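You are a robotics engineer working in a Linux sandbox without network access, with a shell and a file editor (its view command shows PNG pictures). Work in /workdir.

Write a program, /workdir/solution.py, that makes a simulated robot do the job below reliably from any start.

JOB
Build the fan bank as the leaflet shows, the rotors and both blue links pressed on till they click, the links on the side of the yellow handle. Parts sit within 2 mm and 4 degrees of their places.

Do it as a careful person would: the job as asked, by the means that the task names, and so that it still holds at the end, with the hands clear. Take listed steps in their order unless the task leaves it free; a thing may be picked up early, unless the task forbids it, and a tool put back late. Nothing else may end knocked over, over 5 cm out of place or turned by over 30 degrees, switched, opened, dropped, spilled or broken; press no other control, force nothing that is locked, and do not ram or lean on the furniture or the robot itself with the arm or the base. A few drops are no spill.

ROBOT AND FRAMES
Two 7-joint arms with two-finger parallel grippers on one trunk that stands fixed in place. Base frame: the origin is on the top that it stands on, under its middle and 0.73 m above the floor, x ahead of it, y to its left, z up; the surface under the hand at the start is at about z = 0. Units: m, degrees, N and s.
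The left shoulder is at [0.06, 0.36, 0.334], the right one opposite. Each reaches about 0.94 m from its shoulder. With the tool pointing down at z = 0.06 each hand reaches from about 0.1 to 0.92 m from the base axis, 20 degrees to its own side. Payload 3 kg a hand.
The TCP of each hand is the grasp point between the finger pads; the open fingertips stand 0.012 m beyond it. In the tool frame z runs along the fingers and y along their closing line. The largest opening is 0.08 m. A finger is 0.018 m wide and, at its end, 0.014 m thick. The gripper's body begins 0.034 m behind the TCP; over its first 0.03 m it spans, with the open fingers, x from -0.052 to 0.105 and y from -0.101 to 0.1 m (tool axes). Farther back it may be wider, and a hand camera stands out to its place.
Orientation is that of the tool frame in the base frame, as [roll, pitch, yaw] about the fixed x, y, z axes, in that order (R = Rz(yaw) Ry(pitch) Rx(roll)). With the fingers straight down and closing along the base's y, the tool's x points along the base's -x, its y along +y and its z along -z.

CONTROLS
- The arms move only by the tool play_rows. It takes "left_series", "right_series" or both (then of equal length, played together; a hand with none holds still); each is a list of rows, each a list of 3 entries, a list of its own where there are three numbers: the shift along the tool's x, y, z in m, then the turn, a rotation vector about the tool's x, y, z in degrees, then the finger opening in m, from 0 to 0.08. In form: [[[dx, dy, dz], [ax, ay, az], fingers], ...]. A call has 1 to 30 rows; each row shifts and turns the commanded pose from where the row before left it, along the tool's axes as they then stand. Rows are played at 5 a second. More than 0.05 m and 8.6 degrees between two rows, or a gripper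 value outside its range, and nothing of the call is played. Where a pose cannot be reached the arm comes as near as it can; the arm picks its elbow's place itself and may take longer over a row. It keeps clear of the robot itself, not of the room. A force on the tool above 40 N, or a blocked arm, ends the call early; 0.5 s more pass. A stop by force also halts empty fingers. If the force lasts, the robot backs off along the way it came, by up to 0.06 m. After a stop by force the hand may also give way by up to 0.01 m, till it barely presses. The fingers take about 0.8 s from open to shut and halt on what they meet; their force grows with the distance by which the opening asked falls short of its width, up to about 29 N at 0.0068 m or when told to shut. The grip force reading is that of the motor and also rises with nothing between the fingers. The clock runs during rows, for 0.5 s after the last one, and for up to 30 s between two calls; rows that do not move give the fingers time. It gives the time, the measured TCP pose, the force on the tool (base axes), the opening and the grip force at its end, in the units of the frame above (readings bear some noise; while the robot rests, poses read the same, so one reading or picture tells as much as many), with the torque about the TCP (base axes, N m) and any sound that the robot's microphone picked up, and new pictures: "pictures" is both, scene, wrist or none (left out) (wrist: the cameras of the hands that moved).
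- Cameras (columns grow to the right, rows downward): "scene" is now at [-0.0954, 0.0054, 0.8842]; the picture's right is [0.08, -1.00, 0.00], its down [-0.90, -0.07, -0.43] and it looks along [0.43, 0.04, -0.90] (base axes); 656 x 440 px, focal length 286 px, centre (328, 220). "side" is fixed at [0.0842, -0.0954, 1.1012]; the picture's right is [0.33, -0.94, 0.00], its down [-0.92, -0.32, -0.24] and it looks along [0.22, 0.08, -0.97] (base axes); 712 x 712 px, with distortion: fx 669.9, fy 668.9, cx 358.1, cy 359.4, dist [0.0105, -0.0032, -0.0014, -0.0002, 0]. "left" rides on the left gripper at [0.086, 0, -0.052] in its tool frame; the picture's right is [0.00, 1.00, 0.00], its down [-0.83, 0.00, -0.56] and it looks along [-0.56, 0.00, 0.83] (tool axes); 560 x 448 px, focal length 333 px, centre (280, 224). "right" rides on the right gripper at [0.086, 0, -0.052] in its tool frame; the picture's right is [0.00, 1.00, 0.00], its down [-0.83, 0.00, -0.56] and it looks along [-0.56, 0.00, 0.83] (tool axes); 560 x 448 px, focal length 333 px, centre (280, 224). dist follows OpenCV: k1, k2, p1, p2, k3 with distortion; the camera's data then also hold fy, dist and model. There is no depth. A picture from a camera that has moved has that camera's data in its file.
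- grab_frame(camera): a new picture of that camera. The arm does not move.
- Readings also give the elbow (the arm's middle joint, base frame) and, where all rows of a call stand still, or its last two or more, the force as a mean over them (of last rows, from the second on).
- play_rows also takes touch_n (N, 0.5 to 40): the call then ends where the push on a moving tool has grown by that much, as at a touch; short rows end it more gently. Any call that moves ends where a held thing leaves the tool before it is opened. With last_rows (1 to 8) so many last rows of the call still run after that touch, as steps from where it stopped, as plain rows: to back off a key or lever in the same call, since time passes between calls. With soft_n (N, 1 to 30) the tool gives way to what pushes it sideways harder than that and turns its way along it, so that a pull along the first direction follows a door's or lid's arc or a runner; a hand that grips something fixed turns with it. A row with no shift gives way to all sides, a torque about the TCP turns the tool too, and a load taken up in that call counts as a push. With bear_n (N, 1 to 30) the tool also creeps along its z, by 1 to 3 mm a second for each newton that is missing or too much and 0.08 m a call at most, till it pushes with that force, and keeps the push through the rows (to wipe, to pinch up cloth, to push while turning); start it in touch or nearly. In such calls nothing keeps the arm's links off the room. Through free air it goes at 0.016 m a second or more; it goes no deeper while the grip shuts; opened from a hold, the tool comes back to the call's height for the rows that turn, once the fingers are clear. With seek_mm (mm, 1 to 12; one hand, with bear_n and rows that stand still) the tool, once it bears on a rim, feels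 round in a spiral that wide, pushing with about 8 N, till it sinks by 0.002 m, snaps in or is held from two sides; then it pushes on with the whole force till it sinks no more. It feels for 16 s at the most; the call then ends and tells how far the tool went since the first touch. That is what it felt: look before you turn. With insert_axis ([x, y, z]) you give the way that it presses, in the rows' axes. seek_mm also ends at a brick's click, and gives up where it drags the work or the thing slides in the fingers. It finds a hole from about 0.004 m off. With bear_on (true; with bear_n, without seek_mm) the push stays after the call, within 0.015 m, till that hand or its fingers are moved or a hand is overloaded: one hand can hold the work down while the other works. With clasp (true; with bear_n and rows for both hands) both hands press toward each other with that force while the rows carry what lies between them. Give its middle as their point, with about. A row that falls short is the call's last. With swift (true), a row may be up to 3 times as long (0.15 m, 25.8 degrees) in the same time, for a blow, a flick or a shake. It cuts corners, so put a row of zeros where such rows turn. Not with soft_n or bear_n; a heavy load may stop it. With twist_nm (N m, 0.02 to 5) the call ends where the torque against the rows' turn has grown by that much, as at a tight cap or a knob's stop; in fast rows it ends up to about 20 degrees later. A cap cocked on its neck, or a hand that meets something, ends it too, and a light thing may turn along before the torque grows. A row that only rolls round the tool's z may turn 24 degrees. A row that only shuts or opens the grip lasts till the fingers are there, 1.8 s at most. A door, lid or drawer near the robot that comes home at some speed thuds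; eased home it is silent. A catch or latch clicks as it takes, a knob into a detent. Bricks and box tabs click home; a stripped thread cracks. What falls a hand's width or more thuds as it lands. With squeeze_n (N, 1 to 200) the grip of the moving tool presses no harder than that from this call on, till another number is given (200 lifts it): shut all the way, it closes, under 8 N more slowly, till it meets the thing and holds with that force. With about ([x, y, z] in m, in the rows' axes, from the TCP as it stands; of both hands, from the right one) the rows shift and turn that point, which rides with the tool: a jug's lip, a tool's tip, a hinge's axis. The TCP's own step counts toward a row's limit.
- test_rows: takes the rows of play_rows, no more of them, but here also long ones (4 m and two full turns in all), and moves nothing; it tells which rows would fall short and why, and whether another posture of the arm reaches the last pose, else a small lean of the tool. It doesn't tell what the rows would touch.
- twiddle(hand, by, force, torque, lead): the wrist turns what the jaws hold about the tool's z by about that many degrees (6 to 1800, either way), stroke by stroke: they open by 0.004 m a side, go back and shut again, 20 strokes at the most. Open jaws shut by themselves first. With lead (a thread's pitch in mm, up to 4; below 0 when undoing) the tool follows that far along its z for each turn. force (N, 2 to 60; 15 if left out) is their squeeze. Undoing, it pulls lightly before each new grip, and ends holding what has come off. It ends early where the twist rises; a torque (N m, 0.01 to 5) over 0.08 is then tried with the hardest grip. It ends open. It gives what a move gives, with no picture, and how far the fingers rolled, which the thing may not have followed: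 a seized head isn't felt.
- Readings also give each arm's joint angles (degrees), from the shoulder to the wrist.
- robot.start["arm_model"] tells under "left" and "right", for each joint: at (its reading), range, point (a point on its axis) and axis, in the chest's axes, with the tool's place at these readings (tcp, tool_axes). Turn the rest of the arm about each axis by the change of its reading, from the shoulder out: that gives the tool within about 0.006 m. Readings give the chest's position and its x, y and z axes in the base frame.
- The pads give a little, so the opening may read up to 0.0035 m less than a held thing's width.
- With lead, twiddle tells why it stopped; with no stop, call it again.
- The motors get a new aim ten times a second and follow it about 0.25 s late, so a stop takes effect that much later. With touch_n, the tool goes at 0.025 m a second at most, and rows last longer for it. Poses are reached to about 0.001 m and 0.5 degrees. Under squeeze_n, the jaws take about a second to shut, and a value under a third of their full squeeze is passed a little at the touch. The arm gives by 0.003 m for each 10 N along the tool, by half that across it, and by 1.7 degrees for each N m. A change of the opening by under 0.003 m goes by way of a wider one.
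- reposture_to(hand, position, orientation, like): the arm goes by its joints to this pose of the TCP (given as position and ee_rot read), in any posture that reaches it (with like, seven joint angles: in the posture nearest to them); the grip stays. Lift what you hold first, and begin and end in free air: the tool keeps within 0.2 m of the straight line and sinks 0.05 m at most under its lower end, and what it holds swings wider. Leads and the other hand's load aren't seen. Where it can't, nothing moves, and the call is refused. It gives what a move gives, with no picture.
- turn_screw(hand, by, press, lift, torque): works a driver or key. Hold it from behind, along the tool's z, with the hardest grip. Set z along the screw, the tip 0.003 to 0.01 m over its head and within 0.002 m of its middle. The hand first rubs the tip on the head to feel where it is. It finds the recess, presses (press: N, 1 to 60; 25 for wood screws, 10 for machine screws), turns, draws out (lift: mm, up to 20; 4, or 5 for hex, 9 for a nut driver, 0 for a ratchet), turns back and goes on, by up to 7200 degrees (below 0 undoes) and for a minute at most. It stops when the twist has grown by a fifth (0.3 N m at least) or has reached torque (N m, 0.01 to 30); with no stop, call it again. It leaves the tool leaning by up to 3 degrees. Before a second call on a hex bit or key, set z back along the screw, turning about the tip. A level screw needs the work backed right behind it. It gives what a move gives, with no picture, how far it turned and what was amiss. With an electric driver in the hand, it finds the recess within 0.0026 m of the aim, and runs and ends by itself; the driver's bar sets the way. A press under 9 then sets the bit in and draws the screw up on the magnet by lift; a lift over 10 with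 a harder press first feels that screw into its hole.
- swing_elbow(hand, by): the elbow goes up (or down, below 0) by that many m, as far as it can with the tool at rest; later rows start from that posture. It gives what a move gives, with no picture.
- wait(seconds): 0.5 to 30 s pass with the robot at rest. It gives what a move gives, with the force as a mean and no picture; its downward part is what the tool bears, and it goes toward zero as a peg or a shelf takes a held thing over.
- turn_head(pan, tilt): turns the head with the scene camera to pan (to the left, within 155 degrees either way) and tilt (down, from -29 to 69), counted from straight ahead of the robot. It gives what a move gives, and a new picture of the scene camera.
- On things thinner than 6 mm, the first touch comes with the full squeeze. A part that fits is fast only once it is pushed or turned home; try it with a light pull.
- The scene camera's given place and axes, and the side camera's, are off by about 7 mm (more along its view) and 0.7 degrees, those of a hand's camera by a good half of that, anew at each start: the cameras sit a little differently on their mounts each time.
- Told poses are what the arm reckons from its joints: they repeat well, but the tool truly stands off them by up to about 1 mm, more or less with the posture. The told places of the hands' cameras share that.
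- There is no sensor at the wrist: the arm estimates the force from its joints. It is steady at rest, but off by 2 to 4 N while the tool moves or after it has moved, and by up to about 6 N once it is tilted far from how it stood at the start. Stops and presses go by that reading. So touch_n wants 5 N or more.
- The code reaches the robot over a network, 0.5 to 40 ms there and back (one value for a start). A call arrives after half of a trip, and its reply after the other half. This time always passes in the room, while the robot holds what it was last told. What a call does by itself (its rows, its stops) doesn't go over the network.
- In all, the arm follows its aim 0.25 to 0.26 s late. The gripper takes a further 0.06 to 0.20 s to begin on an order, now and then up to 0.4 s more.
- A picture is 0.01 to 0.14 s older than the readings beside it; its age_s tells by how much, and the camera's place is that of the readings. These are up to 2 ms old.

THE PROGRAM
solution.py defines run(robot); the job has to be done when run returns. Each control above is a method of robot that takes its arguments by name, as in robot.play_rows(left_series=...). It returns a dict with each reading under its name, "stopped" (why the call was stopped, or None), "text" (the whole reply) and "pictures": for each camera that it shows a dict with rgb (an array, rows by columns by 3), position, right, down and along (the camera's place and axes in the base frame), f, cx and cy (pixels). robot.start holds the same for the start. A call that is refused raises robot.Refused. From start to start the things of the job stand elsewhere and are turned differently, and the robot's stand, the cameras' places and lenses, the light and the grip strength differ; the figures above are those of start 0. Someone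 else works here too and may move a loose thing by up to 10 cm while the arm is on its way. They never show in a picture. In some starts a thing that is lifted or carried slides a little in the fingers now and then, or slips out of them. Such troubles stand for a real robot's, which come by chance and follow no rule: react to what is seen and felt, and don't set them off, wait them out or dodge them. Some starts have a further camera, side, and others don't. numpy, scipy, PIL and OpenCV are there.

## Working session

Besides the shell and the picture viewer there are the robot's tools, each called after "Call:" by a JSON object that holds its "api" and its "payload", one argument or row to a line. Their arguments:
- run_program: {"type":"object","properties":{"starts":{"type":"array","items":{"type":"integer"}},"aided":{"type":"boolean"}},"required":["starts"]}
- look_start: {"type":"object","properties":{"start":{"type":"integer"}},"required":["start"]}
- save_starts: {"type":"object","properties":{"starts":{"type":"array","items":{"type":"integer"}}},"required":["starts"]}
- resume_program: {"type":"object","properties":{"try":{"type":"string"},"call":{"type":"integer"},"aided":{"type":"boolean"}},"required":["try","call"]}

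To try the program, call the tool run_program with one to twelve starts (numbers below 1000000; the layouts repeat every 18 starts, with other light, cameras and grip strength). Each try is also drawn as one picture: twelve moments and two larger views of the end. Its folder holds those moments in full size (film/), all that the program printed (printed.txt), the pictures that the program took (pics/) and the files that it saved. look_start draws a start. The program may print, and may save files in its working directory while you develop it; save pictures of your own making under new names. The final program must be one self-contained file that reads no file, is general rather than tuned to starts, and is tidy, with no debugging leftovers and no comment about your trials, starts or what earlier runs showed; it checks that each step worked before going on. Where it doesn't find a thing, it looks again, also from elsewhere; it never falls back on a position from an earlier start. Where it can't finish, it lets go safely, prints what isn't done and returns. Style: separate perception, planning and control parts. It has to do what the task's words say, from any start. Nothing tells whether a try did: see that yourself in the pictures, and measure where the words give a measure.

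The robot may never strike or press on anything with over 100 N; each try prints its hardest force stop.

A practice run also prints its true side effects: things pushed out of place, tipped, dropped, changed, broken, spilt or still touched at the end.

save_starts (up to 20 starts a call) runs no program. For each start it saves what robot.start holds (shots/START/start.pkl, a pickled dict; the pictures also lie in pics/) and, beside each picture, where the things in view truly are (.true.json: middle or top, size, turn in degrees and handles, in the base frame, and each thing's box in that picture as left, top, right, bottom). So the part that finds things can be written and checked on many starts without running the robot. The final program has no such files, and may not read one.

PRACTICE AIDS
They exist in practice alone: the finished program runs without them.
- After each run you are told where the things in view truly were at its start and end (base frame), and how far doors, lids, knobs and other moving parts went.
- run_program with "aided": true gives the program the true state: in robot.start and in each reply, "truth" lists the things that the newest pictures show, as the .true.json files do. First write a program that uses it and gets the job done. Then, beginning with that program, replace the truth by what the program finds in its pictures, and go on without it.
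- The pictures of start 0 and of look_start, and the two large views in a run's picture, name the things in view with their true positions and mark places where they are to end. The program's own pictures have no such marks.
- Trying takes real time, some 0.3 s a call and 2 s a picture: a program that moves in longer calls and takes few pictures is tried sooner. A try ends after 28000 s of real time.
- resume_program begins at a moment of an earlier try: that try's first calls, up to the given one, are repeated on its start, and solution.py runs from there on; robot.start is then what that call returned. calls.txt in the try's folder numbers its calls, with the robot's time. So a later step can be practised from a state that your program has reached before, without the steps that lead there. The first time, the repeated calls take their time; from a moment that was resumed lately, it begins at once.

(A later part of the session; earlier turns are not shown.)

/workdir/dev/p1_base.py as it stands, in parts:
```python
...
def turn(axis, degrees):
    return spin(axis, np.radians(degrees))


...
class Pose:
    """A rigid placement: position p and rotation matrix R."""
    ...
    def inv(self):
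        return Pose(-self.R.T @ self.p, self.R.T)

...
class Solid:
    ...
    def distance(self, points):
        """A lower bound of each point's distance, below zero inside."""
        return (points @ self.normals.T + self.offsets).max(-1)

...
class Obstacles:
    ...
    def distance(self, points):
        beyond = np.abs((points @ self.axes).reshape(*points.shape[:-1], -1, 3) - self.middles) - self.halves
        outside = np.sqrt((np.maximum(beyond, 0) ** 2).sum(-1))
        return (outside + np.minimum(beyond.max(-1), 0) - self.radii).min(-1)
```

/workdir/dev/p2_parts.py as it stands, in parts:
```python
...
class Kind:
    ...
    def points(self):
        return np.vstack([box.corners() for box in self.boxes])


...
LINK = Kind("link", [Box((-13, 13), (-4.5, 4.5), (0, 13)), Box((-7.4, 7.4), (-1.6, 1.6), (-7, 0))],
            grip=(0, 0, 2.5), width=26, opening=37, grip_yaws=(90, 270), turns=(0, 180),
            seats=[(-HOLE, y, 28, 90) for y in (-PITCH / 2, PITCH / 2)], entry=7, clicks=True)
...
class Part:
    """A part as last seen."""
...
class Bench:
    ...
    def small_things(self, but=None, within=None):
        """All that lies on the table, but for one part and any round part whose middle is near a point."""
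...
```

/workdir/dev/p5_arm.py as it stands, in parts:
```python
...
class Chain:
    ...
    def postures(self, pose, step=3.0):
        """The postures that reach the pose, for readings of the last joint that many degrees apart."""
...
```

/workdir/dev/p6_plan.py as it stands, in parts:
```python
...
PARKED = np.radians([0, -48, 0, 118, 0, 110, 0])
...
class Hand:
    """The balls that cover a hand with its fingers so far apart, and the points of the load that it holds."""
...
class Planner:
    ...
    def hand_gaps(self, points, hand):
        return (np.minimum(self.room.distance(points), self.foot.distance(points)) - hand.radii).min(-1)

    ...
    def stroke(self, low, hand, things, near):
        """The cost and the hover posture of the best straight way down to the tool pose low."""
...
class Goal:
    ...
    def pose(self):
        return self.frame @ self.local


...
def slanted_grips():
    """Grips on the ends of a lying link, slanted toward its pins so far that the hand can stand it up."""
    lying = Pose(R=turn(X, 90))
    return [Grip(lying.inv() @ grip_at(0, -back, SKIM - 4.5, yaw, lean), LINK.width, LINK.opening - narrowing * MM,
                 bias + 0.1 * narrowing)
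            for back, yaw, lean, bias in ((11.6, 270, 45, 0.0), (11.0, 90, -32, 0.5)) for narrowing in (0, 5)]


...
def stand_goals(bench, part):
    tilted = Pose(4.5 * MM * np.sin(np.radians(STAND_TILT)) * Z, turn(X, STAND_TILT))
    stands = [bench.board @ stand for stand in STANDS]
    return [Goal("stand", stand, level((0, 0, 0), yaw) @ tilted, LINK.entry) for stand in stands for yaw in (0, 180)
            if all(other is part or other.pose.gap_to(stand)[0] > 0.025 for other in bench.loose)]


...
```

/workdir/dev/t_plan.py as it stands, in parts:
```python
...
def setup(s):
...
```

```bash
cd /workdir && cat > /tmp/t.py <<'E'
__name__='x'; exec(open('/workdir/dev/t_plan.py').read())
bench,arms=setup(0); bench.loose=[]
part=Part(LINK,bench.board@Pose((0.02,-0.29,0.0045),turn(Z,0)@turn(X,90)))
for g in slanted_grips()[::2]:
    hand=Hand(g.opening,g.tool.inv()(LINK.points())); things=bench.small_things(part)
    for goal in stand_goals(bench,part):
        low=goal.pose@g.tool; P=low(hand.points)
        print('goal',ps(low),'fing',things.distance(P[hand.fingers]).min().round(4),'body',(things.distance(P[hand.body])-hand.radii[hand.body]).min().round(4),'room',arms[1].planner.hand_gaps(P,hand).round(3),[round(a.planner.stroke(low,hand,things,PARKED)[0],1) for a in arms],len(arms[1].chain.postures(low)) if 0 else '')
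    for a in arms:
        print(a.side,[round(a.planner.stroke(bench.board@Pose((0.02,-0.29,0.0045),turn(Z,y)@turn(X,90))@g.tool,Hand(g.opening),things,PARKED)[0],1) for y in range(0,360,30)])
E
python /tmp/t.py | sed 's/np.float64//g; s/[()]//g'
```

```text
goal [ 456.6 -210.    37.8] rpy [180.  32. 180.] fing 0.0048 body 0.0135 room 0.07 [0.8, 1.9] 
goal [ 473.4 -210.    37.8] rpy [180.  32.  -0.] fing 0.0048 body 0.0275 room -0.035 [inf, inf] 
goal [ 456.6 -260.    37.8] rpy [180.  32. 180.] fing 0.0048 body 0.0135 room 0.072 [0.8, 2.0] 
goal [ 473.4 -260.    37.8] rpy [180.  32.  -0.] fing 0.0048 body 0.0275 room 0.015 [inf, 3.9] 
left [inf, inf, inf, inf, inf, inf, inf, inf, inf, inf, inf, inf]
right [inf, inf, inf, inf, inf, inf, inf, inf, inf, inf, inf, inf]
goal [ 456.4 -210.    37.3] rpy [180. -45.  -0.] fing 0.0045 body 0.0173 room 0.07 [2.7, 3.4] 
goal [ 473.6 -210.    37.3] rpy [-180.  -45.  180.] fing 0.0045 body 0.0313 room -0.001 [inf, inf] 
goal [ 456.4 -260.    37.3] rpy [180. -45.  -0.] fing 0.0045 body 0.0173 room 0.073 [2.7, 4.6] 
goal [ 473.6 -260.    37.3] rpy [-180.  -45.  180.] fing 0.0045 body 0.0313 room 0.017 [inf, inf] 
left [inf, inf, inf, inf, 1.5, 1.8, 1.3, 1.3, 1.4, 1.6, inf, inf]
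right [2.0, 1.7, 1.6, 1.7, 2.0, 2.9, 2.6, 2.7, 3.5, inf, 2.9, 2.3]
```

```bash
cd /workdir && cat build.sh && wc -l dev/*.py
```

```text
#!/bin/sh
# build.sh extra-files... : the modules, then the given dev files, into solution.py
cd /workdir/dev
{ for f in p1_base p2_parts p3_edges p4_find p5_arm p6_plan p7_control "$@"; do cat $f.py; printf '\n\n'; done; } | sed -e :a -e '/^\n*$/{$d;N;ba' -e '}' > ../solution.py
python -m py_compile ../solution.py
    94 dev/base.py
    35 dev/e1.py
    28 dev/e2.py
    42 dev/e3.py
    44 dev/e4.py
    50 dev/e5.py
    44 dev/e6.py
    44 dev/e7.py
    21 dev/geo.py
    81 dev/kin.py
    13 dev/mont.py
   177 dev/p1_base.py
   160 dev/p2_parts.py
   220 dev/p3_edges.py
   239 dev/p4_find.py
   117 dev/p5_arm.py
   347 dev/p6_plan.py
   140 dev/p7_control.py
    15 dev/t_balls.py
    62 dev/t_cal.py
    30 dev/t_col.py
    60 dev/t_dim.py
    43 dev/t_dim2.py
    24 dev/t_dim3.py
    20 dev/t_f1.py
    21 dev/t_f2.py
    16 dev/t_kin.py
    12 dev/t_lay.py
    16 dev/t_leaf.py
    20 dev/t_mast.py
    34 dev/t_plan.py
    27 dev/tools.py
  2296 total
```

```bash
cd /workdir && cat dev/p1_base.py dev/p2_parts.py
```

```text
import copy
import itertools

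import cv2
import numpy as np
from scipy import ndimage
from scipy.spatial import ConvexHull
from scipy.spatial.transform import Rotation

MM = 0.001
X, Y, Z = np.eye(3)


# ======================================================================================
# Geometry
# ======================================================================================

def unit(v):
    v = np.asarray(v, float)
    return v / np.maximum(np.linalg.norm(v, axis=-1, keepdims=True), 1e-12)


def dot(a, b):
    return np.sum(a * b, -1)


def apply(R, v):
    return np.einsum("...ij,...j->...i", R, v)


def spin(axis, angle):
    """Rotation matrices about a unit axis, for one angle or an array of angles in radians."""
    x, y, z = axis
    K = np.array([[0, -z, y], [z, 0, -x], [-y, x, 0]])
    a = np.asarray(angle, float)[..., None, None]
    return np.eye(3) + np.sin(a) * K + (1 - np.cos(a)) * (K @ K)


def turn(axis, degrees):
    return spin(axis, np.radians(degrees))


def wrap(degrees, period=360.0):
    return (degrees + period / 2) % period - period / 2


def heading(v):
    return np.degrees(np.arctan2(v[1], v[0]))


def angle_between(u, v):
    return np.degrees(np.arccos(np.clip(unit(u) @ unit(v), -1, 1)))


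class Pose:
    """A rigid placement: position p and rotation matrix R."""

    def __init__(self, p=(0, 0, 0), R=None):
        self.p = np.array(p, float)
        self.R = np.eye(3) if R is None else np.array(R, float)

    def __matmul__(self, other):
        return Pose(self.p + self.R @ other.p, self.R @ other.R)

    def __call__(self, points):
        return np.asarray(points, float) @ self.R.T + self.p

    def inv(self):
        return Pose(-self.R.T @ self.p, self.R.T)

    def shifted(self, by):
        return Pose(self.p + by, self.R)

    def raised(self, by):
        return self.shifted(by * Z)

    def nudged(self, step):
        """Shifted by step[:3] and turned about its own origin by the rotation vector step[3:]."""
        return Pose(self.p + step[:3], Rotation.from_rotvec(step[3:]).as_matrix() @ self.R)

    def step_to(self, other):
        return np.r_[other.p - self.p, Rotation.from_matrix(other.R @ self.R.T).as_rotvec()]

    def gap_to(self, other):
        """Distance in m and angle in degrees to another pose."""
        step = self.step_to(other)
        return np.linalg.norm(step[:3]), np.degrees(np.linalg.norm(step[3:]))

    @property
    def yaw(self):
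        return heading(self.R[:, 0])

    @property
    def tilt(self):
        return angle_between(self.R[:, 2], Z)


def level(p, yaw=0.0):
    return Pose(p, turn(Z, yaw))


def flattened(pose, z):
    return level((*pose.p[:2], z), pose.yaw)


def corners(xs, ys, zs):
    """Corners of a box whose bounds are given in mm."""
    return np.array(list(itertools.product(xs, ys, zs)), float) * MM


def bevelled(box, bevel):
    """Corners of a box whose edges are cut back by so many mm."""
    outer = np.array(box.bounds, float)
    inner = outer + [bevel, -bevel]
    return np.vstack([corners(*np.where(axis[:, None], outer, inner)) for axis in np.eye(3)])


def circle(radius, z, at=(0, 0), n=24):
    """Points of a level circle whose measures are given in mm."""
    a = np.arange(n) * 2 * np.pi / n
    return np.c_[at[0] + radius * np.cos(a), at[1] + radius * np.sin(a), np.full(n, z)] * MM


def lathe(profile, at=(0, 0), n=24):
    """Vertices of an upright solid of revolution; the profile lists (radius, z) in mm."""
    return np.vstack([circle(radius, z, at, n) for radius, z in profile])


class Solid:
    """A convex body, kept as its bounding planes."""

    def __init__(self, vertices):
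        self.vertices = np.asarray(vertices, float)
        planes = np.unique(ConvexHull(self.vertices).equations.round(7), axis=0)
        self.normals, self.offsets = planes[:, :3], planes[:, 3]

    def distance(self, points):
        """A lower bound of each point's distance, below zero inside."""
        return (points @ self.normals.T + self.offsets).max(-1)

    def hides(self, eye, points, margin):
        """Whether the sight line from the eye to each point passes through the body, grown by the margin."""
        start = self.normals @ eye + self.offsets - margin
        rate = (points - eye) @ self.normals.T
        t = -start / np.where(np.abs(rate) < 1e-12, 1e-12, rate)
        enter = np.where(rate < 0, t, -np.inf).max(1)
        leave = np.where(rate >= 0, t, np.inf).min(1)
        return (enter < leave) & (enter < 1) & (leave > 0)


class Box:
    """A box with bounds in mm along the axes of a pose, grown all round by a radius in mm."""

    def __init__(self, xs, ys, zs, radius=0.0, pose=Pose()):
        self.bounds, self.radius, self.pose = (xs, ys, zs), radius, pose

    def at(self, pose):
        return Box(*self.bounds, self.radius, pose @ self.pose)

    def corners(self):
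        return self.pose(corners(*self.bounds))


class Obstacles:
    """A set of boxes that tells how far points are from the nearest of them."""

    def __init__(self, boxes):
        bounds = np.array([box.bounds for box in boxes], float) * MM
        self.axes = np.concatenate([box.pose.R for box in boxes], 1)
        self.middles = np.array([box.pose.p @ box.pose.R for box in boxes]) + bounds.mean(2)
        self.halves = np.ptp(bounds, axis=2) / 2
        self.radii = np.array([box.radius for box in boxes]) * MM

    def distance(self, points):
        beyond = np.abs((points @ self.axes).reshape(*points.shape[:-1], -1, 3) - self.middles) - self.halves
        outside = np.sqrt((np.maximum(beyond, 0) ** 2).sum(-1))
        return (outside + np.minimum(beyond.max(-1), 0) - self.radii).min(-1)
# ======================================================================================
# The kit and the bench. Measures are in mm, in each thing's own frame.
# ======================================================================================

PITCH = 94.0                     # from one fan to the next
HOLE = 41.25                     # from a fan's middle to its corner holes, along x and y
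SLOTS = (-PITCH, 0.0, PITCH)
HOLES = [(x, y) for x in (-HOLE, HOLE) for y in (-HOLE, HOLE)]
PINS = [(x, slot + y) for slot in SLOTS for x, y in HOLES]

# The board's frame lies in the middle of its top, with x away from the robot.
BOARD_TOP = 14.0
BOARD = Box((-150, 150), (-410, 410), (-BOARD_TOP, 0))
RAILS = [Box((28, 150), (y - 6, y + 6), (0, 9)) for y in (-85, 85)]
STANDS = [level(np.array([105, y, 9]) * MM, 90) for y in (-195, -245)]
STAND = Box((-13, 13), (-8, 8), (-9, 0))
CARRIER_ON_BOARD = Pose(np.array([-60, 0, 5]) * MM)
LEAFLET_ON_BOARD = Pose(np.array([175, 0, -BOARD_TOP]) * MM)
TABLE = Box((-430, 390), (-620, 620), (-100, -BOARD_TOP))
WALLS = [Box((390, 900), (-2000, 2000), (-500, 2000)), Box((-2000, 2000), (-1200, -620), (-500, 2000))]

# The leaflet's frame lies in the middle of its front foot, from which it leans back.
LEAFLET = Box((0, 170), (-210, 210), (0, 305), pose=Pose(R=turn(Y, 30)))

# The carrier's frame lies on its plate in the middle of the pins, with x toward its lip.
CARRIER = [Box((-62, 54), (-152, 152), (-5, 0)), Box((39, 54), (-152, 152), (0, 15)),
           Box((-43.3, -39), (-138, 138), (0, 14.5))]

FINGER_REACH = 12.0              # of the fingertips beyond the tool's point
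FINGER_HALF = 9.0


def tool_turn(yaw, lean=0.0):
    """The tool pointing down, leant about its closing line (above 0 lifts the camera) and turned about z."""
    return turn(Z, yaw) @ turn(Y, lean) @ np.diag([-1.0, 1.0, -1.0])


def grip_at(x, y, floor, yaw, lean):
    """The tool over the point x, y of a part, with the lowest edge of its fingertips at the height floor."""
    depth = FINGER_REACH * np.cos(np.radians(lean)) + FINGER_HALF * abs(np.sin(np.radians(lean)))
    return Pose(np.array([x, y, floor + depth]) * MM, tool_turn(yaw, lean))


class Kind:
    """One kind of loose part.

    boxes is its bulk. The fingers meet it over the point grip, down to the height given third, where it is
    width wide, and come at it with that opening. grip_yaws are the tool's turns that hold it, and turns those
    about its own z that leave it the same. seats are its places on the carrier, the last entry mm of the way
    to them are guided by pins or a hub, and clicks tells whether it snaps in there.
    """

    def __init__(self, name, boxes, grip, width, opening, grip_yaws, turns, seats, entry, clicks):
        self.name, self.boxes, self.grip, self.grip_yaws, self.turns = name, boxes, grip, grip_yaws, turns
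        self.width, self.opening, self.entry, self.clicks = width * MM, opening * MM, entry * MM, clicks
        self.seats = [level(np.array(seat[:3]) * MM, seat[3]) for seat in seats]

    def points(self):
        return np.vstack([box.corners() for box in self.boxes])


ALL_ROUND = tuple(range(0, 360, 30))

# Its frame lies on the plate in the middle of the holes, with x away from the handle.
FILTER = Kind("dust filter", [Box((-48, 48), (-144, 144), (-3, 0)), Box((-60, -48), (-25, 25), (-3, 15))],
              grip=(-54, 0, 2.5), width=50, opening=64, grip_yaws=(0, 180), turns=(0,),
              seats=[(0, 0, 3, 0)], entry=14.5, clicks=False)

# Its frame lies in the middle of its top. It is held by the hub.
HOUSING = Kind("housing", [Box((-46, 46), (-46, 46), (-25, 0))],
               grip=(0, 0, -19.5), width=24, opening=37, grip_yaws=ALL_ROUND, turns=(0, 90, 180, 270),
               seats=[(0, slot, 28, 0) for slot in SLOTS], entry=11.5, clicks=False)

# Its frame lies in the middle of its label.
ROTOR = Kind("rotor", [Box((-16, 16), (-16, 16), (-20, 0))]
             + [Box((-38, 38), (-17, 17), (-20, -8), pose=level((0, 0, 0), yaw)) for yaw in range(0, 180, 45)],
             grip=(0, 0, -6.8), width=32, opening=45, grip_yaws=ALL_ROUND, turns=ALL_ROUND,
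             seats=[(0, slot, 27, 0) for slot in SLOTS], entry=21, clicks=True)

# Its frame lies between the roots of its pins, with x along their row and z away from their tips.
LINK_PIN = 5.75
LINK = Kind("link", [Box((-13, 13), (-4.5, 4.5), (0, 13)), Box((-7.4, 7.4), (-1.6, 1.6), (-7, 0))],
            grip=(0, 0, 2.5), width=26, opening=37, grip_yaws=(90, 270), turns=(0, 180),
            seats=[(-HOLE, y, 28, 90) for y in (-PITCH / 2, PITCH / 2)], entry=7, clicks=True)

KINDS = (FILTER, HOUSING, ROTOR, LINK)


class Part:
    """A part as last seen."""

    def __init__(self, kind, pose):
        self.kind, self.pose = kind, pose

    def boxes(self):
        return [box.at(self.pose) for box in self.kind.boxes]

    def is_like(self, other):
        """Whether both are sightings of the same part."""
        return self.kind is other.kind and self.pose.gap_to(other.pose)[0] < min(0.6 * self.kind.width, 0.02)

    def gap_to(self, pose):
        """Distance and angle to the nearest pose in which the part would look as it does in this one."""
        if self.kind is ROTOR:
            return self.pose.gap_to(pose)[0], angle_between(self.pose.R[:, 2], pose.R[:, 2])
        return min((self.pose.gap_to(pose @ level((0, 0, 0), yaw)) for yaw in self.kind.turns), key=lambda g: g[1])


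class Bench:
    """What is known of the bench: where its fixtures are, the loose parts and those that are fitted."""

    def __init__(self, board, leaflet_on_board):
        self.leaflet_on_board = flattened(leaflet_on_board, -BOARD_TOP * MM)
        self.board = flattened(board, BOARD_TOP * MM)
        self.loose, self.fitted = [], {}

    @property
    def carrier(self):
        return self.board @ CARRIER_ON_BOARD

    @property
    def leaflet(self):
        return self.board @ self.leaflet_on_board

    def seat(self, kind, index):
        return self.carrier @ kind.seats[index]

    def open_seats(self, kind):
        return [index for index in range(len(kind.seats)) if (kind, index) not in self.fitted]

    def loose_of(self, kind):
        return [part for part in self.loose if part.kind is kind]

    def lacks(self, kind):
        return len(self.loose_of(kind)) < len(self.open_seats(kind))

    def large_things(self):
        return [box.at(self.board) for box in WALLS] + [LEAFLET.at(self.leaflet)]

    def fixtures(self):
        on_board = (TABLE, BOARD, *RAILS, *(STAND.at(stand) for stand in STANDS))
        return [box.at(self.board) for box in on_board] + [box.at(self.carrier) for box in CARRIER]

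    def small_things(self, but=None, within=None):
        """All that lies on the table, but for one part and any round part whose middle is near a point."""
        boxes = self.fixtures()
        for part in self.loose + list(self.fitted.values()):
            around = (within is not None and part.kind in (HOUSING, ROTOR)
                      and np.linalg.norm((part.pose.p - within)[:2]) < 0.02)
            if part is not but and not around:
                boxes += part.boxes()
        return Obstacles(boxes)

    def floors_near(self, point, radius):
        """The heights of what a part with that radius in mm may rest on at this point."""
        things = Obstacles(self.fixtures() + [box for part in self.fitted.values() for box in part.boxes()])
        heights = np.arange(70) * MM
        probes = point * [1, 1, 0] + np.vstack([np.zeros(3), circle(radius, 0, n=8)])
        inside = things.distance(probes[:, None] + heights[:, None] * Z) < 0.5 * MM
        return np.unique((inside * heights).max(1))
```

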